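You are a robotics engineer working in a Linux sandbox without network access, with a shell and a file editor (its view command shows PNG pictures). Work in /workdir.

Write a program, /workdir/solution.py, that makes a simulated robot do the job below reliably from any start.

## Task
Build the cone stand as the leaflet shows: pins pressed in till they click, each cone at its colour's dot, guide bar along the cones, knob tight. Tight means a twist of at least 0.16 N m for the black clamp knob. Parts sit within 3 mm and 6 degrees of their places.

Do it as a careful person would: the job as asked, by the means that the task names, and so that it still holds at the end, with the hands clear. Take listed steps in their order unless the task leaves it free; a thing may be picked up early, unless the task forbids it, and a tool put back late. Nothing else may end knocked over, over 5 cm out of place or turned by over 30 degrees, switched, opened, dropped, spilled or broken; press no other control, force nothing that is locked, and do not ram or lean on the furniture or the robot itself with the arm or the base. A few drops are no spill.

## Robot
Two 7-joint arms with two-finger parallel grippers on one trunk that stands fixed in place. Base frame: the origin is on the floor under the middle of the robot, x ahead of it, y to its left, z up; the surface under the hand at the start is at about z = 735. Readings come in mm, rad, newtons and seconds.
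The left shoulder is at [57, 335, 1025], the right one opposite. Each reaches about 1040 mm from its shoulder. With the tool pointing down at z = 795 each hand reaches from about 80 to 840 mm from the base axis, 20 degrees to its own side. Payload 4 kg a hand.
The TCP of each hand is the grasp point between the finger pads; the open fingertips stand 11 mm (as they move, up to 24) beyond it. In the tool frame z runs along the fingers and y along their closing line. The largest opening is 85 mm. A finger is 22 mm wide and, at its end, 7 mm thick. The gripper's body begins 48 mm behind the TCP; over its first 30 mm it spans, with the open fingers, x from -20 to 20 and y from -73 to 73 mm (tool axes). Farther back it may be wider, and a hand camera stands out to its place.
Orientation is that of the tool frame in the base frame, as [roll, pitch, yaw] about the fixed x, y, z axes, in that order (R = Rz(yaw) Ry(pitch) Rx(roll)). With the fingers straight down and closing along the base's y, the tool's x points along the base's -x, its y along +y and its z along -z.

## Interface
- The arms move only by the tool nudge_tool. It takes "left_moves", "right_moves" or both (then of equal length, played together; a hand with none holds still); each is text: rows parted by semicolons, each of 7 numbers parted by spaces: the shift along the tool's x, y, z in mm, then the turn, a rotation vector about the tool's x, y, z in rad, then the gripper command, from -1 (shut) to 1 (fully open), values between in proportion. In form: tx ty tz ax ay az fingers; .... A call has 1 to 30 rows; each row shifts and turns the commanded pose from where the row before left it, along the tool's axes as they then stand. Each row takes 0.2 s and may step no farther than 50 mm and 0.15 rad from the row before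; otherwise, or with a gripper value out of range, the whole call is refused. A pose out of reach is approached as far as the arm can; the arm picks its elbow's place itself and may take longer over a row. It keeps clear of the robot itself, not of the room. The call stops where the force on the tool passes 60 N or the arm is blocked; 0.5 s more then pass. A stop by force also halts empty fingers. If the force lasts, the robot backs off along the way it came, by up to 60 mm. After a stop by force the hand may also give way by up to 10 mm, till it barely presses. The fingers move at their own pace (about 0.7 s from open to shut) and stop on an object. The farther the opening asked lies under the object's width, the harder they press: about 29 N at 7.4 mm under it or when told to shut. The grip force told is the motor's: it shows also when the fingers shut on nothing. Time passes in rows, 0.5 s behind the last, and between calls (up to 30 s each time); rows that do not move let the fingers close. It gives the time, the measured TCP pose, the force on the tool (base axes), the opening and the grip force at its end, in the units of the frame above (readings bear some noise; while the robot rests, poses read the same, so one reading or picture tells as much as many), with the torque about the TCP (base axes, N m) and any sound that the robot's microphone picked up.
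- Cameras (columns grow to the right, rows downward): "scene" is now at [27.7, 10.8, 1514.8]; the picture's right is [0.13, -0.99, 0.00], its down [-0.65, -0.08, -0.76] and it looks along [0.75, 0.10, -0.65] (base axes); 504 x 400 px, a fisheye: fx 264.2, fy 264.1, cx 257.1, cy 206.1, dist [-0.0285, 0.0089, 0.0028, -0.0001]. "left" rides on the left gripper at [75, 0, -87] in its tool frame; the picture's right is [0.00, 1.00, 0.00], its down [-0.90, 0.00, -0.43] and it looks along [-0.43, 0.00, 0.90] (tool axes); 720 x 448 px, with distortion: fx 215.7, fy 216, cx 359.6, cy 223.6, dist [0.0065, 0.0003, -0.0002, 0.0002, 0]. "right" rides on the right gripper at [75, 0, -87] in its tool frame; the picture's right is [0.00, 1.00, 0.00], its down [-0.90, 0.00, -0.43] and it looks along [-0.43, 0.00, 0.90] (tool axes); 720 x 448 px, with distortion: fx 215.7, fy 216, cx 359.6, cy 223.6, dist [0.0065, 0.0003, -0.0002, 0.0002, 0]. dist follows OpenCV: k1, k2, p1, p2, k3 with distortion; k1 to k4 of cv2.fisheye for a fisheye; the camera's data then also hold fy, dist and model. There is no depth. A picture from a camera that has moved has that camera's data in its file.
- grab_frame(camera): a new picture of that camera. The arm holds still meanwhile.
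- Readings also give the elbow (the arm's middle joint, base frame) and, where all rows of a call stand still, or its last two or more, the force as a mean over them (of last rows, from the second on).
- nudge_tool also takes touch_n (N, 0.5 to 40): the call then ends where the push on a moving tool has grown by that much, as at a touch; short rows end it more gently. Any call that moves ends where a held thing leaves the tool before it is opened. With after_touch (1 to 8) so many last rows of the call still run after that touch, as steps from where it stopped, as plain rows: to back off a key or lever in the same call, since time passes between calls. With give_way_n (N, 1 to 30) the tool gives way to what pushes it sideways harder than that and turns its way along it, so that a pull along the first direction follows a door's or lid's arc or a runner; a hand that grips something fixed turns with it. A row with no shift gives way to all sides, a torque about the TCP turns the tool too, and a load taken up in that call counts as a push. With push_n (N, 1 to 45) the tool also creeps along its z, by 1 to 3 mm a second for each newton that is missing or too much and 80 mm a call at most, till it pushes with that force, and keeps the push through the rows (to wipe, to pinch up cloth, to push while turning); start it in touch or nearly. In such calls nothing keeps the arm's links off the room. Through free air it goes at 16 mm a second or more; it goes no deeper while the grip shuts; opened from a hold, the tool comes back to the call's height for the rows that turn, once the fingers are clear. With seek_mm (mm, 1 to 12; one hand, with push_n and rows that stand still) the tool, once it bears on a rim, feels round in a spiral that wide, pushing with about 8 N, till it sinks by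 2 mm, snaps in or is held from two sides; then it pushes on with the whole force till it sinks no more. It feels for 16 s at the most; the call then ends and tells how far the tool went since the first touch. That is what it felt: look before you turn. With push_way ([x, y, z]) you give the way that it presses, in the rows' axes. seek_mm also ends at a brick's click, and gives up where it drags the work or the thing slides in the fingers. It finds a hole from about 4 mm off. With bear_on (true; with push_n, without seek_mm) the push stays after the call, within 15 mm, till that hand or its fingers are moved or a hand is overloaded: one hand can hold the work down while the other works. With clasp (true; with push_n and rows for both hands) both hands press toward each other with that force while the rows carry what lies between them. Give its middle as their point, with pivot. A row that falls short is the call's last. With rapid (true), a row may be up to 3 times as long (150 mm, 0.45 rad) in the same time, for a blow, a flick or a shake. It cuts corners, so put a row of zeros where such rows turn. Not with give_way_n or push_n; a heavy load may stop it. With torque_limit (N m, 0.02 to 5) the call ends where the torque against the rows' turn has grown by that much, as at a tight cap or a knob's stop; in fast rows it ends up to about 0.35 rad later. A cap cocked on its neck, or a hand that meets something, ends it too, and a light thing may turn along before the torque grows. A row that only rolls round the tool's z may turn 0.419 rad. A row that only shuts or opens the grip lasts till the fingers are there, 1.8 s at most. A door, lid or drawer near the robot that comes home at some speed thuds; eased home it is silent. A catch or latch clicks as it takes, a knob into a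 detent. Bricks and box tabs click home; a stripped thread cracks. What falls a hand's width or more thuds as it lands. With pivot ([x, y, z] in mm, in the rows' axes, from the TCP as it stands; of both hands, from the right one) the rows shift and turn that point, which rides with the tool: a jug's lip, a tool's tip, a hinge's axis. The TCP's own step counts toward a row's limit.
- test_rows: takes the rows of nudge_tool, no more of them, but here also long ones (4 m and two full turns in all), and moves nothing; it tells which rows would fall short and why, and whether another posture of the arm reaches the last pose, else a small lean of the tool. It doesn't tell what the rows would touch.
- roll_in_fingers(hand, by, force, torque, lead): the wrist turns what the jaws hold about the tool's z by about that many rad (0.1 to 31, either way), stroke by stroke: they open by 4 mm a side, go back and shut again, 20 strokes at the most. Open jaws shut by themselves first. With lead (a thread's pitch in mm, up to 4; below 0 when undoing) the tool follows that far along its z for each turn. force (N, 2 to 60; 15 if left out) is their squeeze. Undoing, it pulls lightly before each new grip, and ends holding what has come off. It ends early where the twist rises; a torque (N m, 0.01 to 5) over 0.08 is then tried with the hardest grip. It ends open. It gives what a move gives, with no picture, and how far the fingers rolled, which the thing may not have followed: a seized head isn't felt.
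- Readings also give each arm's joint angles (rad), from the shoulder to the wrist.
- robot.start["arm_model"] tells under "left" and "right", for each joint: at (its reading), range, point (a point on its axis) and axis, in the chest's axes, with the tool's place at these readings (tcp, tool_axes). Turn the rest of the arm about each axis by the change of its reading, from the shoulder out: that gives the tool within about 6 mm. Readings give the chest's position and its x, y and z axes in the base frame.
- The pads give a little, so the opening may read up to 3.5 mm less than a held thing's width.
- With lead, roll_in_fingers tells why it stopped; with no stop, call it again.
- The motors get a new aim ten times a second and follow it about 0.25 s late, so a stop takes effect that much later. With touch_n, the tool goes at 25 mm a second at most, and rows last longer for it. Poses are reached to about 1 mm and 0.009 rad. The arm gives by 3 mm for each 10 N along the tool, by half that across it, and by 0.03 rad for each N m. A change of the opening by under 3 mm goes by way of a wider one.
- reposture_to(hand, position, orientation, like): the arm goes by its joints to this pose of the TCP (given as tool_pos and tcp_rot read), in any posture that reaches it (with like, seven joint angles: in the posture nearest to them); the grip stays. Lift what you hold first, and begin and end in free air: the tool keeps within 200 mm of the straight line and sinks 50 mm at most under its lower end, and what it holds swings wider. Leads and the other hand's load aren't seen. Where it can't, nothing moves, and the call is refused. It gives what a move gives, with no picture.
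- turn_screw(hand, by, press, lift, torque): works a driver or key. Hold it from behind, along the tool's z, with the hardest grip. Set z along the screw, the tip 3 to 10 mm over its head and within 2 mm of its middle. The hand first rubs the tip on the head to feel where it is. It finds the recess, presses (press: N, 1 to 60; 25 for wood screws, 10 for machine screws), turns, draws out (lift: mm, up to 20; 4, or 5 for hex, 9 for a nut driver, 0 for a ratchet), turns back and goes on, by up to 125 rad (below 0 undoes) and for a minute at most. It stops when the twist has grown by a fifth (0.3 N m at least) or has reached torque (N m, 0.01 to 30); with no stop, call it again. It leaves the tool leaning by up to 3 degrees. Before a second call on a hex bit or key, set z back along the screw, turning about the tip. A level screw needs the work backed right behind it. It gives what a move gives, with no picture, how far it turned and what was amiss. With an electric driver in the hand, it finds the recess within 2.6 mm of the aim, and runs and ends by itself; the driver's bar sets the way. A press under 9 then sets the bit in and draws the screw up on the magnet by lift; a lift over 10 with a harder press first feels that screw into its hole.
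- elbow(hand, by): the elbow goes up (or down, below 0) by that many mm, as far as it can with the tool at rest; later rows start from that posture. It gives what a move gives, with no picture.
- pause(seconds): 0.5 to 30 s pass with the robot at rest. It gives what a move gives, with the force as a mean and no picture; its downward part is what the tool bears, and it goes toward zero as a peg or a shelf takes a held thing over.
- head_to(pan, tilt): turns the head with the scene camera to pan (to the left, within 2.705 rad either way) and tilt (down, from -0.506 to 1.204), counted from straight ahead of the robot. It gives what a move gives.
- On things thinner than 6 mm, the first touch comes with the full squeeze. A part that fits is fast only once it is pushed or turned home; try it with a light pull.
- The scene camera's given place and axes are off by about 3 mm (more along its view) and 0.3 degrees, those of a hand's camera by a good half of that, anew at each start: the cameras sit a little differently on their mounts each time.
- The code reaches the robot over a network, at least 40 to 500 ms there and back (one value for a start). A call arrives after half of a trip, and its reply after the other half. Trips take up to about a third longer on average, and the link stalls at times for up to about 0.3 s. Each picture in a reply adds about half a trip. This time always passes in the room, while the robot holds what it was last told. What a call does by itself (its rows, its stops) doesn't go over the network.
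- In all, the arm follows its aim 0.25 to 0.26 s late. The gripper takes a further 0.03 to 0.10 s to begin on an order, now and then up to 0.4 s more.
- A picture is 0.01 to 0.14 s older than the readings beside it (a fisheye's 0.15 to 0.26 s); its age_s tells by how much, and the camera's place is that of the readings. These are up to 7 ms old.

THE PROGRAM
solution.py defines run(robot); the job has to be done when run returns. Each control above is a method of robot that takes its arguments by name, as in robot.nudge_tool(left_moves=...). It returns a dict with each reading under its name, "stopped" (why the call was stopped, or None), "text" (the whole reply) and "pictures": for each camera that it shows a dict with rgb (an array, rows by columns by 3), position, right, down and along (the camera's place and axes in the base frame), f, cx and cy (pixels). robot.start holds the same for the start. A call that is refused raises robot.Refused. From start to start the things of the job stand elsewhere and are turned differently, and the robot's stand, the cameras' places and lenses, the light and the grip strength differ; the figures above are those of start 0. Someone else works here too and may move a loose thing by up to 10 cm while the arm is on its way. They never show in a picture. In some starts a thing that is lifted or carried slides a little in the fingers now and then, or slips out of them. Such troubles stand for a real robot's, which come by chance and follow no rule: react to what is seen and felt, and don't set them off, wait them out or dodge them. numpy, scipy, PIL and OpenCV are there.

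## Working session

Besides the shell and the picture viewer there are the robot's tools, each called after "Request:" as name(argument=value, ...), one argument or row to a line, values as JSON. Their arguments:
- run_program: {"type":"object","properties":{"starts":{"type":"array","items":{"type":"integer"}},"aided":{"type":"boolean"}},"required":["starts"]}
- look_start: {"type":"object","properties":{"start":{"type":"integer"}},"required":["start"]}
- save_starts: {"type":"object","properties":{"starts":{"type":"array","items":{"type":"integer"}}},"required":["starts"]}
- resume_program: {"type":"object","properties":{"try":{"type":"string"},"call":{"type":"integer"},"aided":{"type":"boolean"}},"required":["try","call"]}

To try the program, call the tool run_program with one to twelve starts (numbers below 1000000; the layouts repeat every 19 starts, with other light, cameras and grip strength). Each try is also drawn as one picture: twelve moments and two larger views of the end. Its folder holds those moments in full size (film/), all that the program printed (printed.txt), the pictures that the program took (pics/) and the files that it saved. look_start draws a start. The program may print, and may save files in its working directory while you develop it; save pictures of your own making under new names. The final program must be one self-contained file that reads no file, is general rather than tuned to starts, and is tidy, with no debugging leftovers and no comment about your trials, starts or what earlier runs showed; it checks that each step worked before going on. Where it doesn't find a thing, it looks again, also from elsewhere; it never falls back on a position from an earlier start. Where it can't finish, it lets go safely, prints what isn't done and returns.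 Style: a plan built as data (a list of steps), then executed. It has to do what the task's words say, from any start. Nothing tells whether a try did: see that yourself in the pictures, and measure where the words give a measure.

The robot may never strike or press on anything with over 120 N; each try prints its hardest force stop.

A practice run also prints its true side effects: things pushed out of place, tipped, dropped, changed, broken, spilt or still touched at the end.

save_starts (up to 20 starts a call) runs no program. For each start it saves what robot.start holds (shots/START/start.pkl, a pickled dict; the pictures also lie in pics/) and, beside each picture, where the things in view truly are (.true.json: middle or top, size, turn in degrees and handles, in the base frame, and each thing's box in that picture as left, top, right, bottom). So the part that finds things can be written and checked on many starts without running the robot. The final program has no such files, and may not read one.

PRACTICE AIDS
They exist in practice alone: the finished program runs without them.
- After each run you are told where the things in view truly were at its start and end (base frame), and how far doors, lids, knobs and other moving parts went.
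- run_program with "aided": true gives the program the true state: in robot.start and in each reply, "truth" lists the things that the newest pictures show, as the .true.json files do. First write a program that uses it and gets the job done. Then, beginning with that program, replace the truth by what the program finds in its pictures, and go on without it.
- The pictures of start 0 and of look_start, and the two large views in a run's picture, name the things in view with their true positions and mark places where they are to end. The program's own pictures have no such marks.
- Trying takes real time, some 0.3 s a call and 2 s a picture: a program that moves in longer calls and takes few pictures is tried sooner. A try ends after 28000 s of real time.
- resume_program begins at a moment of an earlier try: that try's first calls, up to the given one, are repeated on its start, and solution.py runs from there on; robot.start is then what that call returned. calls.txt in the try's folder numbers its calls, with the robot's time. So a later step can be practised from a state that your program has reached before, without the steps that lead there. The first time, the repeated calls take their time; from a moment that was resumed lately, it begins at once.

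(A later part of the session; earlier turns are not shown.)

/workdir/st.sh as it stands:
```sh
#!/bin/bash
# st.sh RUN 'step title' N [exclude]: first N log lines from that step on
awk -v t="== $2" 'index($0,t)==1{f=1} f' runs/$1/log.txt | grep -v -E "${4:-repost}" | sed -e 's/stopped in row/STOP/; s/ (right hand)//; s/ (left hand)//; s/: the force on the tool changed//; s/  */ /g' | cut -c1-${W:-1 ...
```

```bash
cd /workdir && cat src/g_*.py; cat dev.py
```

```text
# ---------------------------------------------------------------- the work

PECKS = sorted(product(range(-3, 4), range(-1, 2)), key=norm)[:15]    # along and across the fingers
SHORT_TOUR = ((-40, 370, 0), (100, 380, 0), (90, 110, 0), (-40, 130, 0))    # from the mat's middle, and a yaw
LONG_TOUR = ((-40, 130, 90), (90, 110, 90), (100, 380, 90), (130, 500, 0), (-10, 500, 0), (-40, 370, 90))
THREE_SIDES = np.array([0, 90, 180]) * DEG
PRESS = 22.0          # on a pin, to make it click
KNOB_TWIST = 0.23     # N m; the task's 0.16 with room for the wrist sensor's noise
ATTEMPTS = 6


class Fitter:
    """Carries out the steps of the plan. A step that goes wrong raises Trouble."""

    def __init__(self, robot):
        self.robot = robot
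        self.arms = [Arm(robot, side) for side in ("right", "left")]
        self.scene = Scene()
        self.planner = Planner(self.scene, self.arms)
        self.dots = {}

    # ---- moving

    def carrier(self):
        return next((arm for arm in self.arms if arm.held), None)

    def move(self, arm, goal):
        if not alike(arm.aim, goal, 0.6, 0.3 * DEG):
            for stop in self.planner.route(arm, goal):
                arm.jump(stop)

    def park(self, arm):
        self.move(arm, self.planner.vantage(arm, self.planner.berth(arm), 300, np.pi))

    def travel(self, arm, goal):
        """Bring one hand to a pose, with the other out of its way."""
        for other in self.arms:
            if other is not arm:
                self.park(other)
        arm.errand = goal
        self.move(arm, goal)

    def descend(self, grasp, farther=0.0):
        """Go from the hover down to the grasp, or till a touch; gives how far the hand stayed above it."""
        arm, way = grasp.arm, (grasp.pose - grasp.hover)[:3, 3]
        self.travel(arm, grasp.hover)
        arm.retreat = grasp.hover
        arm.slide((grasp.pose - arm.aim)[:3, 3] + farther * unit(way))
        return (arm.pose - grasp.pose)[2, 3]

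    def lower(self, grasp, peck):
        """Lower the held part from its hover, a little aside; gives how high over its seat it stayed."""
        arm, across = grasp.arm, unit(grasp.pose[:3, 1] * (1, 1, 0))
        aside = arm.held.kind.catch * (peck[0] * np.cross(Z, across) + peck[1] * across)
        arm.back_off()
        arm.retreat = grasp.hover
        x, y, z = (grasp.pose - arm.aim)[:3, 3]
        if not arm.slide(aside + (x, y, 0), Z * (z - 12 - arm.doubt)):
            raise Trouble(f"the {arm.held.name} met nothing")
        return ((arm.pose - grasp.pose) @ arm.grip)[2, 3]

    def feel_in(self, grasp):
        """Lower the held part to its seat. If it meets a rim, lift it and try beside that spot."""
        arm, kind, heights = grasp.arm, grasp.arm.held.kind, {}

        def inside(height):
            rim = min(max(heights.values()), kind.entry + arm.doubt + 3)
            return height + arm.doubt < kind.caught or rim - height > kind.entry - kind.caught

        def enters(peck):
            height = self.lower(grasp, peck)
            heights.setdefault(peck, height)
            return arm.thread_took() if kind.threaded else inside(height)

        if arm.doubt >= MOST_DOUBT:
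            raise Trouble(f"the {arm.held.name} lies badly in the fingers")
        self.travel(arm, grasp.hover)
        for peck in PECKS:
            if enters(peck) or inside(min(heights.values())) and enters(min(heights, key=heights.get)):
                return
        raise Trouble(f"the {arm.held.name} didn't go in")

    # ---- looking

    def look(self, arm):
        """Take a picture, and notice loose things that are no longer where they were."""
        view, scene = arm.look(), self.scene
        for thing in scene.others(*(hand.held for hand in self.arms)):
            if thing.loose and not thing.socketed and scene.missing_in(view, thing):
                thing.known = False
                scene.find(thing, Search([view], thing.middle - 150, thing.middle + 150), CERTAIN)
        return view

    def lookers(self):
        """The arms that may go looking: a part is not carried aside for the other hand's sake."""
        return [self.carrier()] if self.carrier() else self.arms

    def looker(self, spot):
        return min(self.lookers(), key=lambda arm: norm(arm.shoulder - spot))

    def view_from(self, arm, spot, height, yaw=0.0):
        self.travel(arm, self.planner.vantage(arm, spot, height, yaw))
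        if not arm.held:
            arm.spread(FULL_OPENING)
        return arm.look()

    def tour(self, arm, stops):
        """Views of one half of the mat and what lies around it."""
        return [self.view_from(arm, self.scene.mat.pose[:2, 3] + (x, arm.sign * y), 265, arm.sign * yaw * DEG)
                for x, y, yaw in stops]

    def find_base(self):
        """Find the base and the mat from high up."""
        views = [View(self.robot.start["pictures"][arm.side], arm.camera, FULL_OPENING) for arm in self.arms]
        for x in (430, 330, 520):
            views += [self.view_from(self.arms[0], (x, y), 310) for y in (80, -150)]
            search = Search(views, *TABLE_AREA, 3)
            if self.scene.find(self.scene.base, search, CERTAIN) and self.scene.find(self.scene.mat, search):
                return
        raise Trouble("the base on its mat is not to be seen")

    def survey(self):
        """Calibrate the hand cameras on the base, read its dots and find the parts."""
        scene, base, views = self.scene, self.scene.base, []
        for arm in self.arms:
            own = self.tour(arm, SHORT_TOUR)
            own += [self.view_from(arm, base.middle + arm.sign * 20 * Y, 170, yaw) for yaw in arm.sign * THREE_SIDES]
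            pose, score = scene.judge(base, base.pose, own[-1:])
            if score < CERTAIN:
                self.find_base()
                raise Trouble("the base has moved")
            scene.note(base, calibrate(arm.camera, base.shape, pose, own[2:], ()), own)
            views += own
        self.dots = scene.dot_places(views)
        search = Search(views, *TABLE_AREA, 3)
        for thing in scene.things:
            found = thing.known or scene.find(thing, search, CERTAIN if thing.loose else SEEN)
            if not found and thing.name in STOCK:
                self.locate(thing)
        for thing in scene.things:
            if thing.loose and not thing.known:
                self.locate(thing)

    def locate(self, thing):
        """Look for a thing around its last place, then all over the table; says whether it was found."""
        views = []
        if thing.pose is not None:
            centre, reach = thing.middle, 200 + thing.shape.radius
            views += [self.view_from(self.looker(centre), centre[:2] + offset, 220)
                      for offset in ((-50, -70), (50, 0), (-50, 70))]
            if self.close_in(thing, Search(views, centre - reach, centre + reach), (SEEN + CERTAIN) / 2):
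                return True
        views += [view for arm in self.lookers() for view in self.tour(arm, LONG_TOUR)]
        return self.close_in(thing, Search(views, *TABLE_AREA), SEEN)

    def close_in(self, thing, search, least):
        """Find a thing in a search's views, or else by a close look at its likeliest places."""
        if self.scene.find(thing, search, CERTAIN if thing.loose else least):
            return True
        return thing.loose and any(self.examine(thing, apply(pose, thing.shape.middle), least)
                                   for pose, _ in self.scene.candidates(thing, search)[:3])

    def examine(self, thing, spot, least=SEEN):
        """Look for a thing at a spot, slantwise from three sides; says whether it is there."""
        arm, height, views = self.looker(spot), spot[2] - TABLE_Z + 48 + min(thing.shape.radius, 60), []
        for yaw in arm.sign * THREE_SIDES:
            with suppress(Trouble):
                views.append(self.view_from(arm, spot - 35 * turn(Z * yaw)[:3, 0], height, yaw))
        return bool(views) and self.scene.find(thing, Search(views, spot - 110, spot + 110), least)

    def sight(self, thing):
        """Says whether a loose thing's pose is known, or could be found. The knob's tilt needs a close look."""
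        if (thing.known or self.locate(thing)) and thing.name == "knob":
            thing.known = self.examine(thing, thing.middle)
        return thing.known

    def inspect(self, arm, thing):
        """Look at a loose thing from close by; gives how far from the expected pose it is."""
        middle, axis, view = thing.middle, thing.pose[:3, 2], self.look(arm)
        if not thing.known or not self.scene.confirm(thing, view):
            raise Trouble(f"the {thing.name} is not where it was")
        return max(norm(thing.middle - middle), 15 * norm(thing.pose[:3, 2] - axis))

    def check_base(self, view):
        if not self.scene.confirm_base(view):
            raise Trouble("the base is not where it was")

    def check_seated(self, arm, thing, seat):
        """See that a part sits in its place, from other sides too if the first look leaves doubt."""
        views = [arm.look()]
        for yaw in (0, arm.sign * np.pi / 2, None):
            self.check_base(views[-1])
            if self.scene.confirm_seated(thing, seat, views):
                return
            if yaw is not None:
                views.append(self.view_from(arm, thing.middle, thing.middle[2] - TABLE_Z + 110, yaw))
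        raise Trouble(f"the {thing.name} doesn't sit in its place")

    # ---- handling

    def pick(self, thing, goal):
        """Take a thing up; gives where to put it for a new grip, or None if it can go to the goal."""
        moved = np.inf
        for _ in range(4):
            move = self.planner.first_move(thing, goal)
            grasp = move.grasp
            if grasp is None:
                raise Trouble(f"the {thing.name} can't be gripped where it is")
            grasp.arm.spread(grasp.opening)
            self.travel(grasp.arm, grasp.hover)
            if moved < 5:
                break
            moved = self.inspect(grasp.arm, thing)
        arm = grasp.arm
        if self.descend(grasp) > 3:
            raise Trouble(f"the fingers met something over the {thing.name}")
        if norm(arm.reading("force")) > TOUCH / 2:
            arm.slide(2 * Z)
        if self.inspect(arm, thing) > 5:
            raise Trouble(f"the {thing.name} has moved")
        arm.take(thing)
        arm.retreat = shift(z=(grasp.hover - arm.aim)[2, 3]) @ arm.aim
        arm.back_off()
        return move.stage

    def bring(self, arm, target, lift):
        """Hold the part over the place that target() gives, seeing how it lies in the fingers."""
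        for look in range(5):
            grasp = self.planner.delivery(arm, target(), lift)
            if grasp is None:
                raise Trouble(f"the {arm.held.name} can't be put there as it is held")
            if look and alike(arm.aim, grasp.hover, 3, 3 * DEG):
                break
            self.travel(arm, grasp.hover)
            view = self.look(arm)
            arm.check_grip(view)
            self.check_base(view)
        return grasp

    def put_down(self, arm, stage):
        thing = arm.held
        grasp = self.bring(arm, lambda: stage, 30)
        self.descend(grasp, farther=40)
        arm.release(grasp.opening)
        thing.pose = self.scene.settled(thing, thing.pose)
        self.rise_over(arm, thing)
        self.inspect(arm, thing)

    def rise_over(self, arm, thing):
        above = arm.within_reach(shift(z=approach(thing)) @ arm.aim)
        arm.back_off()
        if above[2, 3] > arm.aim[2, 3] + 5:
            self.move(arm, above)

    def fetch(self, name, goal):
        """Take up a part of that name with a grip that can put it at the goal."""
        scene = self.scene
        for _ in range(5):
            spare = [thing for thing in scene.named(name) if thing.loose and self.sight(thing)]
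            if not spare:
                raise Trouble(f"no {name} is to be seen")
            stage = self.pick(*self.planner.next_to_move(spare, goal))
            if stage is None:
                return
            self.put_down(self.carrier(), stage)
        raise Trouble(f"no {name} could be gripped well")

    # ---- the steps

    def install(self, name, place, height):
        """Put a part on the base: at that place along it or that colour's dot, its foot at that height."""
        scene, seat = self.scene, shift(self.dots.get(place, place), 0, height)
        if not scene.base.known and not self.locate(scene.base):
            raise Trouble("the base is not to be seen")
        if not self.carrier():
            self.fetch(name, scene.target(seat))
        arm = self.carrier()
        thing, arm.sounds = arm.held, ""
        thing.sockets.append(scene.target(seat))
        grasp = self.bring(arm, lambda: scene.target(seat), thing.kind.entry + HOVER)
        self.feel_in(grasp)
        if name == "pin":
            arm.slide(-30 * Z, step=2, touch=PRESS)
            arm.ease_off()
            if not arm.heard_click():
                raise Trouble("the pin didn't click")
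        arm.release(grasp.opening)
        if name == "pin":
            thing.pose, thing.seat = scene.target(seat), seat
            arm.back_off()
        else:
            self.rise_over(arm, thing)
            self.check_seated(arm, thing, seat)

    def tighten(self, name, height):
        """Screw the knob down till it takes the twist."""
        knob = self.scene.named(name)[0]
        if knob.loose:
            self.install(name, 0, height + knob.kind.entry)
        grasp = self.planner.from_above(knob, [knob.pose])
        arm = grasp.arm
        arm.spread(grasp.opening)
        if self.descend(grasp) > 4:
            raise Trouble("the fingers met something over the knob")
        tight = arm.screw(KNOB_TWIST)
        arm.back_off()
        self.check_seated(arm, knob, shift(z=height) if tight else knob.seat)
        if not tight:
            raise Trouble("the knob is not tight")

    def straighten(self, name):
        """Tightening turns the bar within the play of its joints: guide it back between the fingers."""
        bar = self.scene.named(name)[0]
        for _ in range(4):
            nominal = self.scene.base.pose @ bar.seat
            grasp = self.planner.from_above(bar, [nominal @ shift(x) for x in (-100, 100)])
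            arm = grasp.arm
            view = self.view_from(arm, nominal[:3, 3], nominal[2, 3] - TABLE_Z + 80)
            self.check_base(view)
            twist, offset = self.scene.bar_error(bar, view)
            if abs(twist) < 1.5 * DEG and offset < 2:
                return
            arm.spread(70)
            if self.descend(grasp) > 4:
                raise Trouble("the fingers met something over the bar")
            for opening in (50, 38, 29, bar.kind.width + 1.5, 50):
                arm.spread(opening)
            arm.back_off()
        raise Trouble("the bar doesn't stay along the cones")

    # ---- when something goes wrong

    def recover(self, let_go):
        """Bring the hands into free air, and lay down a part that is held badly or, with let_go, any."""
        for arm in self.arms:
            arm.barred.append(arm.errand)
            with suppress(Trouble):
                arm.back_off()
            if arm.held and (let_go or arm.doubt >= MOST_DOUBT):
                with suppress(Trouble):
                    self.put_down(arm, self.planner.resting_place(arm))

    def attempt(self, step):
        """Do a step, again if it goes wrong; says whether it is done."""
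        for attempt in range(1, ATTEMPTS + 1):
            try:
                step.action(self, *step.arguments)
                return True
            except (Trouble, ValueError) as trouble:
                print(f"{step.title}: {trouble}")
                self.recover(let_go=attempt % 2 == 0)
        return False

    def withdraw(self):
        for arm in self.arms:
            with suppress(Trouble):
                self.park(arm)


# ---------------------------------------------------------------- the plan


@dataclass
class Step:
    title: str
    action: callable
    arguments: tuple = ()


ENDS_FIRST = sorted(PIN_PLACES, key=lambda x: (x < 0, -abs(x)))
PLAN = [
    Step("find the base", Fitter.find_base),
    Step("find the parts", Fitter.survey),
    *[Step(f"{name} at {x:+} mm", Fitter.install, (name, x, height))
      for name, height in (("pin", 6), ("pad", 20), ("insert", 32)) for x in ENDS_FIRST],
    *[Step(f"{colour} cone at its dot", Fitter.install, (f"{colour} cone", colour, 32)) for colour in HUES],
    Step("black mast into the base", Fitter.install, ("lower mast", 0, 7)),
    Step("silver mast into the black one", Fitter.install, ("upper mast", 0, 102)),
    Step("guide bar onto the mast", Fitter.install, ("bar", 0, 190)),
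    Step("knob onto the stud", Fitter.install, ("knob", 0, 208)),
    Step("knob tight", Fitter.tighten, ("knob", 202)),
    Step("guide bar along the cones", Fitter.straighten, ("bar",)),
]


def run(robot):
    fitter = Fitter(robot)
    undone = list(dropwhile(fitter.attempt, PLAN))
    fitter.withdraw()
    print("Not done: " + "; ".join(step.title for step in undone) if undone else "The cone stand is built.")


# ======== dev recorder
import time, resource, pickle, traceback, builtins
np.set_printoptions(precision=1, suppress=True, linewidth=220)
LOG = open('log.txt', 'w'); REC = open('rec.pkl', 'wb'); T0 = time.time(); DEV = dict(n=0, truth=[], f=None, clock=0)
def log(*a): builtins.print(*a, file=LOG, flush=True)
def print(*a): log('!!', *a); builtins.print(*a)
def truthname(n):
    for k in ('pad', 'insert', 'lower mast', 'upper mast', 'bar', 'knob', 'pin', 'base'):
        if k in n: return k
    return n.split()[0] + ' cone'
def terr(t):
    c = [x for x in DEV['truth'] if truthname(x['name']) == t.name]
    if t.pose is None: return '-'
    s = f"{t.middle} t{tilt(t.pose)/DEG:.1f}" + (f" h{heading(t.pose)/DEG:.1f}" if t.kind.sides else '')
    if not c: return s
    x = min(c, key=lambda x: norm(x['centre'] - t.middle)); return s + f" ERR {t.middle-x['centre']} t{x['tilt']}" + (f" h{x['yaw']}" if t.kind.sides else '')
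def state():
    f = DEV['f']
    return dict(things=[(t.pose, t.known, t.socketed, t.seat, [v.n for v in t.views]) for t in f.scene.things], dots=f.dots,
                arms=[dict(aim=a.aim, opening=a.opening, grip=a.grip, retreat=a.retreat, held=f.scene.things.index(a.held) if a.held else None, offset=a.camera.offset, error=a.camera.error, width=a.reading('width')) for a in f.arms])
class Spy:
    def __init__(s, r): s.r = r; s.start = r.start; s.Refused = r.Refused
    def __getattr__(s, name):
        def f(**k):
            try: r = getattr(s.r, name)(**k)
            except s.r.Refused as e: log('   REFUSED', name, k, e); raise
            DEV['n'] += 1
            if name == 'grab_frame':
                DEV['truth'] = r.get('truth', []); h = k['camera']
                pickle.dump(dict(n=DEV['n'], hand=h, cam={a: b for a, b in r['pictures'][h].items() if a != 'rgb'}, truth=DEV['truth'], **state()), REC); REC.flush()
                log(f"   {DEV['n']} look {h}"); return r
            if name == 'pause': return r
            h = k.get('hand') or ('left' if 'left_moves' in k else 'right')
            what = name[:6]
            if name == 'nudge_tool':
                R = np.array([x.split() for x in k[h + '_moves'].split(';')], float); what = f"rows{len(R)} {R[:,:3].sum(0)} g{(R[-1,6]+1)*42.5:.0f} " + ' '.join(f'{a}={b}' for a, b in k.items() if 'moves' not in a and a != 'push_way')
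            if name == 'reposture_to': what += f" e{np.array(r[h+'_tool_pos'])-k['position']} dj{abs(np.array(r[h+'_joint angles'])-k.get('like',0)).max():.2f} j7={r[h+'_joint angles'][6]:.1f}"
            extra = [l[:150] for l in r['text'].split('\n') if not l.startswith(('clock', 'left_', 'right_', 'right joints', 'left joints', 'chest', 'head', 'stopped', 'truth'))]
            log(f"   {DEV['n']} +{r['clock']-DEV['clock']:.1f} {h[0]} {what} @{np.array(r[h+'_tool_pos'])} F{np.array(r[h+'_force'])} w{r[h+'_width']}/{r[h+'_grasp_force']}", (r['stopped'] or '')[:60], *extra); DEV['clock'] = r['clock']
            return r
        return f
def spy(owner, name, text):
    old = getattr(owner, name) if owner else globals()[name]
    def f(*a, **k):
        r = old(*a, **k); t = text(r, *a)
        if t: log(' ', name, t)
        return r
    setattr(owner, name, f) if owner else globals().__setitem__(name, f)
spy(View, '__init__', lambda r, v, *a: setattr(v, 'n', DEV['n']))
spy(Fitter, '__init__', lambda r, f, *a: DEV.update(f=f))
spy(Scene, 'find', lambda r, s, t, *a: f"{t.name} {r} {terr(t)} {s.score(t, t.pose, t.views) if r else 0:.2f}")
spy(Scene, 'confirm', lambda r, s, t, v: f"{t.name} {r} {terr(t)} {s.score(t, t.pose, [v]):.2f}")
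spy(Scene, 'confirm_base', lambda r, s, v: f"{r} {terr(s.base)} {s.score(s.base, s.base.pose, [v]):.2f}" + (f" top {terr(s.mast_top())} sway {(s.target(np.eye(4))-s.base.pose)[:2,3]}" if s.mast_top() else ''))
spy(Scene, 'confirm_seated', lambda r, s, t, seat, v: f"{t.name} {r} {terr(t)} {match(t.shape, t.pose, v, s.others(t)):.2f} off {(t.pose-s.base.pose@seat)[:3,3]}")
spy(Scene, 'bar_error', lambda r, s, t, v: f"{r[0]/DEG:.1f} {r[1]:.1f} {terr(t)}")
spy(None, 'held_pose', lambda r, t, v: f"{t.name} d{(inv(v.tool)@(r-t.pose)@[0,0,t.kind.hold,1])[:3]} {apart(r,t.pose)[1]/DEG:.1f} {match(t.shape, t.pose, [v]):.2f}>{match(t.shape, r, [v]):.2f} {terr(Thing(t.name, r))}")
spy(Fitter, 'lower', lambda r, f, g, p: f"{p} h{r:.1f} miss {((g.arm.pose-g.pose)@g.arm.grip)[:2,3]}")
spy(None, 'calibrate', lambda r, c, *a: f"{terr(Thing('base', r))} {c.error[:3,3]}")
spy(Planner, 'first_move', lambda r, p, t, *a: f"{t.name} {t.middle} {r.cost:.1f}" + (f" {r.grasp.arm.side} z{r.grasp.pose[:3,2]*10} x{r.grasp.pose[:3,0]*10}" if r.grasp else '') + (f" stage {r.stage[:3,3]} {r.stage[:3,2]}" if r.stage is not None else ''))
_attempt = Fitter.attempt
def attempt(f, step):
    log('==', step.title, 'call', DEV['n'], 'clock', DEV['clock'], 'real', round(time.time() - T0)); pickle.dump(dict(n=DEV['n'], step=step.title, **state()), REC)
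    return time.time() - T0 < DEV.get('limit', 4000) and _attempt(f, step)
Fitter.attempt = attempt
_run = run
def run(robot):
    try: _run(Spy(robot))
    except Exception: log(traceback.format_exc()); builtins.print(traceback.format_exc()[-600:])
    print('clock', DEV['clock'], 'real', round(time.time() - T0), 'cpu', round(time.process_time()), 'MB', resource.getrusage(0).ru_maxrss // 1024)

def mini(f, name, height): Fitter.install(f, name, 'red', height)
MINI = PLAN[:2] + [Step(n, mini, (n, h)) for n, h in (('pin', 6), ('pad', 20), ('insert', 32), ('red cone', 32))] + PLAN[-6:]
def probe(f):
    knob = f.scene.named('knob')[0]; g = f.planner.from_above(knob, [knob.pose]); a = g.arm; a.spread(g.opening); f.descend(g); a.spread(0)
    for i in range(22):
        a.sounds = ''; a.rows([[0, 0, 0, 0, 0, 0.03]] + [[0] * 6] * 4); t = a.reading('wrist_torque')[2]; a.look()
        log('PROBE', i, round(heading(a.pose) / DEG, 1), t, a.sounds, [(truthname(x['name']), x['yaw']) for x in DEV['truth'] if truthname(x['name']) in ('knob', 'bar', 'upper mast', 'base')])
        if abs(t) > 0.6 or a.sounds: break
    a.spread(45); a.back_off()
def only(cond, step): return Step(step.title, lambda f, *a: cond(f) and step.action(f, *a), step.arguments)
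spy(Arm, 'load', lambda r, a: f"{r:.2f}")
spy(Arm, 'thread_took', lambda r, a: f"{r}")
```

```bash
cd /workdir && cat runs/017_start50/printed.txt | cut -c1-200; W=210 ./st.sh 017_start50 'pin at +55' 75
```

```text
pin at +55 mm: the pin slipped out of the right hand
pin at -55 mm: the pin is not where it was
pin at -55 mm: the pin can't be gripped where it is
pin at -55 mm: no pin could be gripped well
pin at -55 mm: the pin is not where it was
pin at -55 mm: the pin is not where it was
pin at -55 mm: the pin can't be gripped where it is
Not done: pin at -55 mm; pad at +135 mm; pad at +55 mm; pad at -135 mm; pad at -55 mm; insert at +135 mm; insert at +55 mm; insert at -135 mm; insert at -55 mm; red cone at its dot; yellow cone at its
clock 1889.0 real 3295 cpu 692 MB 421
== pin at +55 mm call 124 clock 371.7 real 929
 first_move pin [410.5 12.1 786. ] 0.0 right z[ -0. -0. -10.] x[ 5. 8.7 -0. ]
 first_move pin [410.5 12.1 786. ] 0.0 right z[ -0. -0. -10.] x[ 5. 8.7 -0. ]
 128 look right
 confirm pin True [410.1 12.4 786. ] t0.0 0.45
 first_move pin [410.1 12.4 786. ] 0.0 right z[ -0. -0. -10.] x[ 5. 8.7 -0. ]
 129 +5.2 r rows14 [ 0.1 -0.5 54. ] g26 touch_n=4.5 @[410.5 12.5 814.6] F[ 0.6 -0.5 -0.1] w25.8/0.0 
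 130 look right
 confirm pin True [410.1 12.5 786. ] t0.0 0.53
 131 +1.7 r rows2 [0. 0. 0.] g0 @[410.5 12.5 815. ] F[-0.1 0.9 0.7] w12.1/24.7 
 132 +2.9 r rows11 [ 0. 0. -54.] g0 touch_n=8.0 @[411.2 12.4 869.3] F[ 0.2 0.8 -0.7] w12.1/24.8 
 136 +0.8 r rows5 [0. 0. 0.] g0 @[ 590.6 -114.9 846.5] F[ 0.2 0.3 -0.5] w0.2/20.4 STOP 1: the held thing left the tool;
!! pin at +55 mm: the pin slipped out of the right hand
 139 +1.9 r rows2 [0. 0. 0.] g85 @[ 540.4 -185. 954.7] F[-0.7 0.5 -1.2] w84.9/0.1 
 140 look right
 142 look right
 144 look right
 find pin False [ 590.5 -115. 817.9] t0.0 0.00
 147 look right
 151 look right
 155 look right
 find pin False [ 590.5 -115. 817.9] t0.0 0.00
 159 look right
 163 look right
 167 look right
 find pin False [ 590.5 -115. 817.9] t0.0 0.00
 174 look left
 178 look left
 182 look left
 find pin False [ 590.5 -115. 817.9] t0.0 0.00
 188 look right
 190 look right
 192 look right
 194 look right
 196 look right
 198 look right
 202 look left
 204 look left
 206 look left
 208 look left
 210 look left
 212 look left
 find pin False [ 590.5 -115. 817.9] t0.0 0.00
 217 look right
 221 look right
 225 look right
 find pin True [ 557.4 -125. 767. ] t90.0 0.45
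 first_move pin [ 557.4 -125. 767. ] 9.5 right z[ 6.2 2.4 -7.4] x[6.9 2.7 6.7]
 first_move pin [410.5 58.1 786. ] 0.0 right z[ -0. -0. -10.] x[ 5. 8.7 -0. ]
 first_move pin [410.5 58.1 786. ] 0.0 right z[ -0. -0. -10.] x[ 5. 8.7 -0. ]
 226 +15.2 r rows2 [0. 0. 0.] g26 @[ 578.4 -131. 849.2] F[ 0.3 0.2 -0.3] w26.7/0.0 
 230 look right
 find pin False [ 557.4 -125. 767. ] t90.0 0.00
 confirm pin True [410.2 58.5 786. ] t0.0 0.45
 first_move pin [410.2 58.5 786. ] 0.0 right z[ -0. -0. -10.] x[ 5. 8.7 -0. ]
 231 +8.9 r rows14 [ 0.2 -0.4 54. ] g26 touch_n=4.5 @[410.9 59. 814.5] F[ 0. -0.1 0.2] w26.7/0.1 
 232 look right
 confirm pin True [410.1 58.5 786. ] t0.0 0.49
 233 +1.5 r rows2 [0. 0. 0.] g0 @[410.8 59. 815. ] F[-0.2 -0.1 0. ] w11.9/25.0 
 234 +2.8 r rows11 [ 0. 0. -54.] g0 touch_n=8.0 @[409.9 58.7 868.2] F[ 0. -0.4 -0.1] w11.9/24.8 
 238 look right
 held_pose pin d[0. 0. 0.] 0.0 0.34>0.34 [ 589.8 -114.8 817.9] t0.2
 confirm_base True [590.2 -60. 751. ] t0.0 h-90.1 ERR [0.2 0. 0. ] t0 h-90.0 0.88
 239 +2.5 r rows13 [-0.3 -0.1 46. ] g0 touch_n=4.5 @[ 591.5 -114.6 834.6] F[ 0.1 -0.2 0.9] w11.9/24.8 STOP 6
 lower (0, 0) h22.1 miss [0.8 0. ]
 240 +1.2 r rows3 [ -0.6 0. -11.9] g0 touch_n=8.0 @[ 590.8 -114.5 846.2] F[ 1. -1. -0.3] w11.9/24.7 
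 241 +2.4 r rows13 [-1.5 -0.1 46. ] g0 touch_n=4.5 @[ 589.3 -114.4 826.9] F[-0.1 0.2 0.4] w11.9/24.9 STOP 9
 lower (-1, 0) h14.4 miss [-1.4 0.2]
 242 +1.4 r rows4 [ 1.5 0.8 -19.6] g0 touch_n=8.0 @[ 591.4 -115.8 847.1] F[-0.6 -0.1 -0.3] w11.9/24.8 
 243 +2.6 r rows13 [-0.2 -1.4 46. ] g0 touch_n=4.5 @[ 591. -114.3 821.1] F[ 1.4 0.2 -3.3] w11.9/25.1 STOP 10: the force on the tool change
 lower (0, -1) h8.6 miss [0.4 0.5]
 244 +3.7 r rows15 [-0.2 -0. 30. ] g0 touch_n=22.0 @[ 593. -113.9 804.2] F[-0.7 -2.2 16.2] w11.9/24.7 heard: snap
 246 +1.2 r rows2 [0. 0. 0.] g26 @[ 592.9 -113.9 804.3] F[-0.2 -0.4 0.9] w25.4/0.1 
 247 +2.5 r rows9 [ -1.8 0.3 -42.1] g26 touch_n=8.0 @[ 591.1 -114.1 846.7] F[0.7 0.4 0.2] w25.4/0.0 
== pin at -135 mm call 247 clock 727.2 real 1465
```

```bash
cd /workdir && W=200 ./st.sh 017_start50 'pin at -135' 260 'repost|look (left|right)' | head -190
```

```text
== pin at -135 mm call 247 clock 727.2 real 1465
 250 +1.7 r rows2 [0. 0. 0.] g85 @[ 507.7 -195.2 955. ] F[-1. 0.2 0.4] w85.3/0.0 
 find pin False [ 557.4 -125. 767. ] t90.0 0.00
 find pin True [ 552.6 -121.6 767. ] t90.0 0.51
 first_move pin [410.4 104.1 786. ] 0.0 left z[ -0. 0. -10.] x[ 8.7 -5. -0. ]
 first_move pin [410.4 104.1 786. ] 0.0 left z[ -0. 0. -10.] x[ 8.7 -5. -0. ]
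 267 +15.1 l rows2 [0. 0. 0.] g26 @[ 326.3 403.7 1034.8] F[ 0.5 -0.6 -0.2] w25.8/0.0 
 confirm pin True [410.4 102.8 786. ] t0.0 0.47
 first_move pin [410.4 102.8 786. ] 0.0 left z[ -0. 0. -10.] x[ 8.7 -5. -0. ]
 276 +3.5 l rows14 [ 0. 0. 54.] g26 touch_n=4.5 @[410.8 102.8 814.7] F[ 0.6 -0.6 0.4] w25.8/0.1 
 confirm pin True [410.4 103.1 786. ] t0.0 0.58
 278 +1.6 l rows2 [0. 0. 0.] g0 @[410.9 102.7 815. ] F[0.6 0.5 0.1] w12.1/24.9 
 279 +2.9 l rows11 [ 0. 0. -54.] g0 touch_n=8.0 @[410.4 103. 868.1] F[-0.2 -0.5 0.3] w12.1/24.5 
 held_pose pin d[0. 0. 0.] 0.0 0.50>0.50 [590.9 75.4 818.3] t0.2
 confirm_base True [590.8 -60.1 751. ] t0.0 h-89.9 ERR [ 0.8 -0.1 0. ] t0 h-90.0 0.89
 284 +3.2 l rows13 [ 0.3 0. 46. ] g0 touch_n=4.5 @[591.3 74.5 819.8] F[ 1.1 -0.9 -3.1] w12.1/24.7 STOP 10
 lower (0, 0) h7.1 miss [ 0.5 -0.4]
 285 +3.7 l rows15 [ 0. -0. 30.] g0 touch_n=22.0 @[593.4 73.5 804.6] F[-3.6 0.9 19.6] w12.1/25.4 heard: snap
 287 +1.4 l rows2 [0. 0. 0.] g26 @[593.5 73.4 804.7] F[0.8 0.4 0.1] w25.6/0.1 
 288 +2.5 l rows9 [ -2.4 0.3 -41.9] g26 touch_n=8.0 @[590.5 74.9 847.2] F[-0.4 0.5 0.7] w25.6/0.1 
== pin at -55 mm call 288 clock 830.5 real 1644
 first_move pin [ 552.6 -121.6 767. ] 9.5 right z[ 6.1 2.8 -7.4] x[6.8 3.1 6.7]
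 first_move pin [ 552.6 -121.6 767. ] 9.5 right z[ 6.1 2.8 -7.4] x[6.8 3.1 6.7]
 289 +3.3 r rows2 [0. 0. 0.] g26 @[ 266.8 -536.2 1035.3] F[-1.3 0.4 0.3] w26.3/0.1 
 confirm pin True [ 551.8 -122.1 773.5] t100.8 0.58
 first_move pin [ 551.8 -122.1 773.5] 11.0 right z[ 7.2 3.4 -6. ] x[5.5 2.5 8. ]
 confirm pin True [ 551.4 -122.2 763.3] t99.1 0.40
 first_move pin [ 551.4 -122.2 763.3] 29.6 left z[ 6.6 0.6 -7.5] x[-6.6 -4.4 -6.1]
 find pin False [ 551.4 -122.2 763.3] t99.1 0.00
!! pin at -55 mm: the pin is not where it was
 312 +1.7 r rows2 [0. 0. 0.] g85 @[ 501.7 -192.4 954.9] F[0.2 0.5 0.4] w85.1/0.0 
 find pin False [ 551.4 -122.2 763.3] t99.1 0.00
 find pin True [ 552.6 -121.9 767. ] t90.0 0.50
 first_move pin [ 552.6 -121.9 767. ] 9.7 left z[ 6.1 2.8 -7.4] x[6.8 3.1 6.7]
 first_move pin [ 552.6 -121.9 767. ] 9.7 left z[ 6.1 2.8 -7.4] x[6.8 3.1 6.7]
 confirm pin True [ 552.1 -122.3 772.5] t100.7 0.56
 first_move pin [ 552.1 -122.3 772.5] 11.1 left z[ 8.2 3.8 -4.3] x[3.9 1.8 9. ]
 confirm pin True [ 552.8 -122.2 764.6] t96.0 0.51
 first_move pin [ 552.8 -122.2 764.6] 18.7 left z[ 7.5 1.3 -6.4] x[5.4 4.4 7.2]
 confirm pin True [ 552.1 -123.2 762.3] t101.4 0.49
 first_move pin [ 552.1 -123.2 762.3] inf
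!! pin at -55 mm: the pin can't be gripped where it is
 first_move pin [ 552.1 -123.2 762.3] inf
 first_move bar [490.2 -60. 747. ] 0.1 right z[ -0. -0. -10.] x[-0. 10. -0.] stage [ 605.3 -446.2 741. ] [0. 0. 1.]
 first_move bar [490.2 -60. 747. ] 0.1 right z[ -0. -0. -10.] x[-0. 10. -0.] stage [ 605.3 -446.2 741. ] [0. 0. 1.]
 340 +10.1 r rows2 [0. 0. 0.] g34 @[ 266.5 -536.1 1035. ] F[-0.4 -0.2 -0.2] w34.4/0.0 
 confirm bar True [490.1 -60.1 747. ] t0.0 h90.0 ERR [ 0.1 -0.1 0. ] t0 h-90.0 0.86
 first_move bar [490.1 -60.1 747. ] 0.1 right z[ -0. 0. -10.] x[ 0. 10. 0.] stage [ 605.3 -446.2 741. ] [0. 0. 1.]
 348 +7.3 r rows9 [-0. -0.1 32. ] g34 touch_n=4.5 @[489.3 -60.3 766.7] F[ 0.5 -0.2 -0.1] w34.4/0.1 
 confirm bar True [490.1 -59.8 747. ] t0.0 h89.9 ERR [0.1 0.2 0. ] t0 h-90.0 0.82
 350 +5.8 r rows2 [0. 0. 0.] g0 @[489.5 -60.2 767.2] F[ 0.3 -0.8 -0.1] w20.2/25.2 
 351 +2.0 r rows7 [ 0. 0. -32.] g0 touch_n=8.0 @[490.2 -60. 798.8] F[-0.5 0.1 0. ] w20.2/24.1 
 held_pose bar d[0. 0. 0.] 0.0 0.82>0.82 [ 604.9 -446.2 776.8] t0.1 h-179.7 ERR [-0.1 -0.2 0.8] t0 h-180.0
 confirm_base True [590.4 -59.2 751. ] t0.0 h-89.9 ERR [0.4 0.8 0. ] t0 h-90.0 0.66
 356 +3.1 r rows18 [-0.1 0. 70. ] g0 touch_n=4.5 @[ 604.4 -446.3 767. ] F[-2.2 -0.2 0.1] w20.2/24.7 STOP 10: the force on the tool change
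 357 +1.2 r rows2 [0. 0. 0.] g34 @[ 604.3 -446.2 766.9] F[ 0.1 -1. -0.5] w33.8/0.1 
 358 +1.8 r rows6 [ 0.4 -0. -29.7] g34 touch_n=8.0 @[ 605.4 -446.2 797. ] F[ 0.3 -0.1 -0.4] w33.8/0.0 
 confirm bar True [ 604.4 -446.3 747. ] t0.0 h-179.8 ERR [-0.6 -0.3 0. ] t0 h-180.0 0.85
 first_move pin [ 552.1 -123.2 762.3] inf
 first_move insert [677.3 -89. 758. ] 0.0 right z[ 0. -0. -10.] x[9.7 2.6 0. ] stage [ 445.3 -126.3 741. ] [0. 0. 1.]
 first_move insert [677.3 -89. 758. ] 0.0 right z[ 0. -0. -10.] x[9.7 2.6 0. ] stage [ 445.3 -126.3 741. ] [0. 0. 1.]
 360 +18.9 r rows2 [0. 0. 0.] g49 @[ 605.3 -446.2 796.5] F[-0.7 -0.5 -1.6] w48.8/0.1 
 confirm insert True [677.3 -88.9 758. ] t0.0 ERR [0.3 0.1 0. ] t0 0.86
 first_move insert [677.3 -88.9 758. ] 0.0 right z[ 0. -0. -10.] x[9.7 2.6 0. ] stage [ 445.3 -126.3 741. ] [0. 0. 1.]
 365 +14.6 r rows14 [-0. -0.1 53. ] g49 touch_n=4.5 @[677.6 -89.6 765.8] F[-1.3 -0.1 -0.5] w48.8/0.0 
 confirm insert True [677. -88.7 758. ] t0.0 ERR [0. 0.3 0. ] t0 0.77
 367 +5.7 r rows2 [0. 0. 0.] g0 @[677.7 -89.3 766.6] F[ 0.6 0.2 -0.4] w34.8/24.9 
 368 +2.9 r rows11 [ 0. 0. -53.] g0 touch_n=8.0 @[677.4 -88.6 819.5] F[-0.4 0.5 -1.1] w34.8/24.9 
 held_pose insert d[0. 0. 0.] 0.0 0.42>0.42 [ 445.3 -126.2 787.8] t0.1 ERR [ 0.3 -0.2 -2.2] t0
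 confirm_base True [590.1 -60.3 751. ] t0.0 h-89.9 ERR [ 0.1 -0.3 0. ] t0 h-90.0 0.75
 374 +3.1 r rows18 [ 0.1 0. 70. ] g0 touch_n=4.5 @[ 444.6 -126. 764.1] F[0.4 0.1 0.4] w33.5/24.9 STOP 10: the force on the tool change
 375 +1.4 r rows2 [0. 0. 0.] g49 @[ 444.6 -125.9 764.1] F[-0.7 -0.1 0.4] w49.2/0.0 
 376 +2.1 r rows7 [ 0.9 0.4 -31.7] g49 touch_n=8.0 @[ 446.4 -127. 795.8] F[-0.4 -0.8 0.6] w49.2/0.0 
 confirm insert True [ 444.3 -126.3 758. ] t0.0 ERR [ 0.3 -0.3 0. ] t0 0.82
 first_move pin [ 552.1 -123.2 762.3] inf
 first_move insert [ 444.3 -126.3 758. ] 0.0 right z[ 0. 0. -10.] x[8.7 5. 0. ] stage [ 445.3 -126.3 741. ] [0. 0. 1.]
 first_move insert [ 444.3 -126.3 758. ] 0.0 right z[ 0. 0. -10.] x[8.7 5. 0. ] stage [ 445.3 -126.3 741. ] [0. 0. 1.]
 confirm insert True [ 444.2 -126.2 758. ] t0.0 ERR [ 0.2 -0.2 0. ] t0 0.82
 first_move insert [ 444.2 -126.2 758. ] 0.0 right z[ 0. 0. -10.] x[8.7 5. 0. ] stage [ 445.3 -126.3 741. ] [0. 0. 1.]
 381 +12.4 r rows14 [-0.1 -0.1 53. ] g49 touch_n=4.5 @[ 444.4 -125.7 767.1] F[-0.6 0.8 -0.4] w49.2/0.0 
 confirm insert True [ 444.3 -126.2 758. ] t0.0 ERR [ 0.3 -0.2 0. ] t0 0.68
 383 +4.5 r rows2 [0. 0. 0.] g0 @[ 444.3 -125.8 767.1] F[-0.5 -0.7 1. ] w34.8/24.8 
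 384 +2.9 r rows11 [ 0. 0. -53.] g0 touch_n=8.0 @[ 445.1 -126.8 819.4] F[ 1. 0.2 -0.1] w34.8/25.1 
 held_pose insert d[0. 0. 0.] 0.0 0.66>0.66 [ 445.6 -125.8 787.8] t0.1 ERR [-0.4 0.2 -0.2] t0
 confirm_base True [590.2 -59.8 751. ] t0.0 h-89.9 ERR [0.2 0.2 0. ] t0 h-90.0 0.73
 387 +3.1 r rows18 [ 0. 0. 70.] g0 touch_n=4.5 @[ 444.8 -126. 766.8] F[-0.2 0.2 -0.5] w34.8/25.0 STOP 10: the force on the tool change
 388 +1.3 r rows2 [0. 0. 0.] g49 @[ 444.8 -126. 766.8] F[0.3 0.2 0.1] w48.9/0.0 
 389 +2.0 r rows7 [ 0.6 0.5 -30.3] g49 touch_n=8.0 @[ 446.4 -126.5 796.9] F[0. 0.3 0.2] w48.9/0.0 
 confirm insert True [ 444.9 -126.3 758. ] t0.0 ERR [-0.1 -0.3 0. ] t0 0.82
 first_move pin [ 552.1 -123.2 762.3] inf
 first_move insert [ 444.9 -126.3 758. ] 0.0 right z[ 0. 0. -10.] x[8.7 5. 0. ] stage [ 445.3 -126.3 741. ] [0. 0. 1.]
 first_move insert [ 444.9 -126.3 758. ] 0.0 right z[ 0. 0. -10.] x[8.7 5. 0. ] stage [ 445.3 -126.3 741. ] [0. 0. 1.]
 confirm insert True [ 444.7 -126.4 758. ] t0.0 ERR [-0.3 -0.4 0. ] t0 0.81
 first_move insert [ 444.7 -126.4 758. ] 0.0 right z[ 0. 0. -10.] x[8.7 5. 0. ] stage [ 445.3 -126.3 741. ] [0. 0. 1.]
 393 +29.4 r rows14 [-0.3 0.2 52.9] g49 touch_n=4.5 @[ 445. -125.9 766.5] F[-0.1 0. -0.6] w48.9/0.0 
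 confirm insert True [ 444.6 -126.5 758. ] t0.0 ERR [-0.4 -0.5 0. ] t0 0.67
 395 +4.8 r rows2 [0. 0. 0.] g0 @[ 445. -125.9 766.6] F[0.5 0.3 0.6] w34.8/25.1 
 396 +2.8 r rows11 [ 0. 0.1 -53. ] g0 touch_n=8.0 @[ 445.3 -126.2 818.5] F[-1.9 0.1 0.4] w34.8/24.6 
 held_pose insert d[0. 0. 0.] 0.0 0.67>0.67 [ 445.1 -126.3 788.2] t0.1 ERR [ 0.1 -0.3 0.2] t0
 confirm_base True [590.5 -59.9 751. ] t0.0 h-89.9 ERR [0.5 0.1 0. ] t0 h-90.0 0.72
 399 +3.0 r rows18 [ 0. 0. 70.] g0 touch_n=4.5 @[ 445.5 -125.8 766.1] F[ 0. -0.9 0.1] w34.8/24.6 STOP 10: the force on the tool change
 400 +1.3 r rows2 [0. 0. 0.] g49 @[ 446.6 -125.6 766.2] F[0.5 0.1 0.4] w48.9/0.1 
 401 +2.0 r rows7 [ 0.2 0.3 -30.4] g49 touch_n=8.0 @[ 445.5 -124.8 796.1] F[ 0. 0.4 -0.4] w48.9/0.1 
 confirm insert True [ 444.9 -126. 758. ] t0.0 ERR [-0.1 -0. 0. ] t0 0.83
 first_move pin [ 552.1 -123.2 762.3] inf
 first_move insert [ 444.9 -126. 758. ] 0.0 right z[ 0. 0. -10.] x[8.7 5. 0. ] stage [ 445.3 -126.3 741. ] [0. 0. 1.]
 first_move insert [ 444.9 -126. 758. ] 0.0 right z[ 0. 0. -10.] x[8.7 5. 0. ] stage [ 445.3 -126.3 741. ] [0. 0. 1.]
 confirm insert True [ 445.1 -126.1 758. ] t0.0 ERR [ 0.1 -0.1 0. ] t0 0.83
 first_move insert [ 445.1 -126.1 758. ] 0.0 right z[ 0. 0. -10.] x[8.7 5. 0. ] stage [ 445.3 -126.3 741. ] [0. 0. 1.]
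 406 +12.4 r rows14 [ 0.2 0.2 53. ] g49 touch_n=4.5 @[ 444. -125.6 766.6] F[-0.3 -0.9 -1.2] w48.9/0.0 
 confirm insert True [ 445.2 -126. 758. ] t0.0 ERR [0.2 0. 0. ] t0 0.70
 408 +4.2 r rows2 [0. 0. 0.] g0 @[ 444.1 -125.7 766.6] F[ 0. 0.1 -0.3] w34.7/25.1 
 409 +2.8 r rows11 [ 0. 0. -53.] g0 touch_n=8.0 @[ 445.6 -126.5 820.2] F[-0.9 0.4 -1. ] w34.7/24.4 
 held_pose insert d[0. 0. 0.] 0.0 0.68>0.68 [ 445.2 -125.9 788.1] t0.1 ERR [0.2 0.1 0.1] t0
 confirm_base True [590.3 -59.9 751. ] t0.0 h-90.0 ERR [0.3 0.1 0. ] t0 h-90.0 0.70
 412 +3.1 r rows18 [ 0. 0. 70.] g0 touch_n=4.5 @[ 444.1 -126.9 766.6] F[-0.1 0.3 0.5] w34.7/25.3 STOP 10: the force on the tool change
 413 +1.3 r rows2 [0. 0. 0.] g49 @[ 445.1 -126.9 766.4] F[ 0.3 0.9 -0.4] w49.1/0.1 
 414 +2.0 r rows7 [ 0.4 0.1 -30. ] g49 touch_n=8.0 @[ 444.5 -126.1 796.8] F[-0.3 0.7 -0.7] w49.1/0.1 
 confirm insert True [ 445.1 -126.9 758. ] t0.0 ERR [0.1 0.1 0. ] t0 0.82
!! pin at -55 mm: no pin could be gripped well
 first_move pin [ 552.1 -123.2 762.3] inf
 first_move insert [ 445.1 -126.9 758. ] 0.0 left z[ 0. 0. -10.] x[ 7.1 -7.1 0. ] stage [505.2 313.7 741. ] [0. 0. 1.]
 first_move insert [ 445.1 -126.9 758. ] 0.0 left z[ 0. 0. -10.] x[ 7.1 -7.1 0. ] stage [505.2 313.7 741. ] [0. 0. 1.]
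 417 +18.1 l rows2 [0. 0. 0.] g49 @[ 326.2 403.6 1035.1] F[ 0.3 -1.4 -1.1] w48.8/0.1 
 confirm insert True [ 445.1 -126.9 758. ] t0.0 ERR [0.1 0.1 0. ] t0 0.81
 first_move insert [ 445.1 -126.9 758. ] 0.0 left z[ -0. -0. -10.] x[ 7.1 -7.1 -0. ] stage [505.2 313.7 741. ] [0. 0. 1.]
 425 +12.7 l rows14 [ 0. 0.1 53. ] g49 touch_n=4.5 @[ 445.7 -127.1 766.9] F[0.6 0.2 0.7] w48.8/0.0 
 find pin True [ 553.7 -121.3 765.2] t94.3 0.68
 confirm insert True [ 445. -127.1 758. ] t0.0 ERR [ 0. -0.1 0. ] t0 0.71
 427 +7.6 l rows2 [0. 0. 0.] g0 @[ 445.8 -127.2 766.9] F[-0.7 0.2 0.4] w33.5/24.8 
 428 +2.9 l rows11 [ 0. 0. -53.] g0 touch_n=8.0 @[ 445.2 -126.6 820.2] F[-0.5 2. 0.2] w33.5/24.7 
 held_pose insert d[0. 0. 0.] 0.0 0.52>0.52 [505.2 313.4 788.5] t0.1 ERR [ 1.2 -0.6 -0.5] t0
 confirm_base True [590.3 -59.9 751. ] t0.0 h-90.0 ERR [0.3 0.1 0. ] t0 h-90.0 0.00
 434 +3.1 l rows18 [ 0.3 0. 70. ] g0 touch_n=4.5 @[505.9 313.2 766.7] F[-0.8 0. 0.3] w33.5/24.6 STOP 10
 435 +1.4 l rows2 [0. 0. 0.] g49 @[505.9 313.2 766.7] F[ 0. -0.2 0.5] w49.3/0.1 
 436 +2.1 l rows7 [ -0.5 0.1 -30.2] g49 touch_n=8.0 @[504.8 313.1 796.3] F[-0.4 -0.4 -0.6] w49.3/0.1 
 confirm insert True [505.4 313.8 758. ] t0.0 ERR [ 0.4 -0.2 0. ] t0 0.77
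 first_move pin [ 553.7 -121.3 765.2] 30.5 right z[ 0.7 0.3 -10. ] x[9.2 4. 0.8] stage [ 682.3 -306.2 747. ] [-1. 0. 0.]
 first_move pin [ 553.7 -121.3 765.2] 30.5 right z[ 0.7 0.3 -10. ] x[9.2 4. 0.8] stage [ 682.3 -306.2 747. ] [-1. 0. 0.]
 439 +7.8 r rows2 [0. 0. 0.] g26 @[ 266.5 -536.8 1035.3] F[0.5 0.8 0.2] w26.1/0.1 
 confirm pin True [ 553.6 -121.4 765.4] t94.0 0.33
 first_move pin [ 553.6 -121.4 765.4] 20.2 right z[ 7.3 1.1 -6.7] x[-5.7 -4.4 -7. ]
 450 +2.8 r rows11 [30.8 0. 29.6] g26 touch_n=4.5 @[ 527.3 -125.7 784.5] F[0. 0.5 0.3] w26.1/0.0 
 find pin False [ 553.6 -121.4 765.4] t94.0 0.00
!! pin at -55 mm: the pin is not where it was
 452 +5.7 r rows9 [-30.8 0. -29.6] g26 touch_n=8.0 @[ 523.6 -116.6 825. ] F[-0.5 1.3 -0.1] w26.1/0.1 
 457 +1.7 r rows2 [0. 0. 0.] g85 @[ 503.1 -191.4 955.3] F[ 0.1 -0.5 0.3] w85.1/0.0 
 find pin False [ 553.6 -121.4 765.4] t94.0 0.00
 468 +1.4 l rows2 [0. 0. 0.] g85 @[300.5 86.5 832.4] F[ 0.4 -0.3 -1.3] w85.1/0.0 
 find pin False [ 553.6 -121.4 765.4] t94.0 0.00
 find pin False [ 553.6 -121.4 765.4] t94.0 0.00
 find pin True [ 557.7 -122.1 765.2] t94.5 0.53
 first_move pin [ 557.7 -122.1 765.2] 42.4 right z[ 0.7 0.4 -10. ] x[8.8 4.6 0.8] stage [ 682.3 -306.2 747. ] [-1. 0. 0.]
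 first_move pin [ 557.7 -122.1 765.2] 42.4 right z[ 0.7 0.4 -10. ] x[8.8 4.6 0.8] stage [ 682.3 -306.2 747. ] [-1. 0. 0.]
 506 +13.6 r rows2 [0. 0. 0.] g26 @[ 359.6 -205.4 834.1] F[ 0.3 -0.3 0.2] w26.0/0.2 
 find pin False [ 557.7 -122.1 765.2] t94.5 0.00
!! pin at -55 mm: the pin is not where it was
 513 +1.6 r rows2 [0. 0. 0.] g85 @[ 507.4 -192.3 954.8] F[ 0.4 -0.8 -0.3] w85.2/0.0 
 find pin False [ 557.7 -122.1 765.2] t94.5 0.00
 find pin False [ 557.7 -122.1 765.2] t94.5 0.00
 find pin False [ 557.7 -122.1 765.2] t94.5 0.00
 find pin False [ 557.7 -122.1 765.2] t94.5 0.00
 find pin False [ 557.7 -122.1 765.2] t94.5 0.00
 find pin True [ 552.5 -121.8 767. ] t90.0 0.45
 first_move pin [ 552.5 -121.8 767. ] 13.2 right z[ 4.5 2.1 -8.7] x[7.9 3.6 5. ]
 first_move pin [ 552.5 -121.8 767. ] 13.2 right z[ 4.5 2.1 -8.7] x[7.9 3.6 5. ]
 600 +17.3 r rows2 [0. 0. 0.] g26 @[ 588.6 -122. 852.5] F[-0.2 -1. 0.6] w26.6/0.0 
 confirm pin True [ 552.4 -121.8 767. ] t90.0 0.43
 first_move pin [ 552.4 -121.8 767. ] 23.5 right z[ -0. -0. -10.] x[ 9.1 4.2 -0. ] stage [ 682.3 -306.2 747. ] [-1. 0. 0.]
 610 +2.7 r rows10 [ 0. 0. 40.] g26 touch_n=4.5 @[ 537.5 -128.8 787.4] F[-0.6 0.6 0.1] w26.6/0.0 
 confirm pin True [ 552.8 -121.7 767. ] t90.0 0.38
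 612 +6.5 r rows2 [0. 0. 0.] g0 @[ 537.5 -128.8 787.5] F[-0.1 0.2 0.4] w11.5/24.3 
 613 +2.3 r rows8 [ 0. 0. -40.] g0 touch_n=8.0 @[ 537.3 -128.2 827.4] F[ 0.2 0.2 -0.8] w11.5/24.9 
 held_pose pin d[0. 0. 0.] 0.0 0.35>0.35 [ 645.1 -306.5 777. ] t90.0
 confirm_base True [590.7 -60.1 751. ] t0.0 h-90.5 ERR [ 0.7 -0.1 0. ] t0 h-90.0 0.67
 618 +3.0 r rows18 [ 0.3 0. 70. ] g0 touch_n=4.5 @[ 628.2 -306.3 769.8] F[ 0.8 -0.3 -0.6] w11.5/24.9 STOP 9
 619 +1.2 r rows2 [0. 0. 0.] g26 @[ 628.7 -306.3 769.6] F[ 0.1 -0.4 -0.1] w25.8/0.1 
 620 +1.9 r rows6 [ 0.1 -0. -27.6] g26 touch_n=8.0 @[ 628.6 -306.2 797.8] F[-0.2 -0.1 -0.1] w25.8/0.0 
 confirm pin True [ 644.7 -306.3 747. ] t90.0 0.55
 first_move pin [ 644.7 -306.3 747. ] 9.5 right z[ 6.7 -0. -7.4] x[ 7.4 -0. 6.7]
 first_move pin [ 644.7 -306.3 747. ] 9.5 right z[ 6.7 -0. -7.4] x[ 7.4 -0. 6.7]
 confirm pin True [ 642.6 -306.2 739. ] t78.9 0.53
 first_move pin [ 642.6 -306.2 739. ] inf
!! pin at -55 mm: the pin can't be gripped where it is
!! Not done: pin at -55 mm; pad at +135 mm; pad at +55 mm; pad at -135 mm; pad at -55 mm; insert at +135 mm; insert at +55 mm; insert at -135 mm; insert at -55 mm; red cone at its dot; yellow cone at 
!! clock 1889.0 real 3295 cpu 692 MB 421
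```

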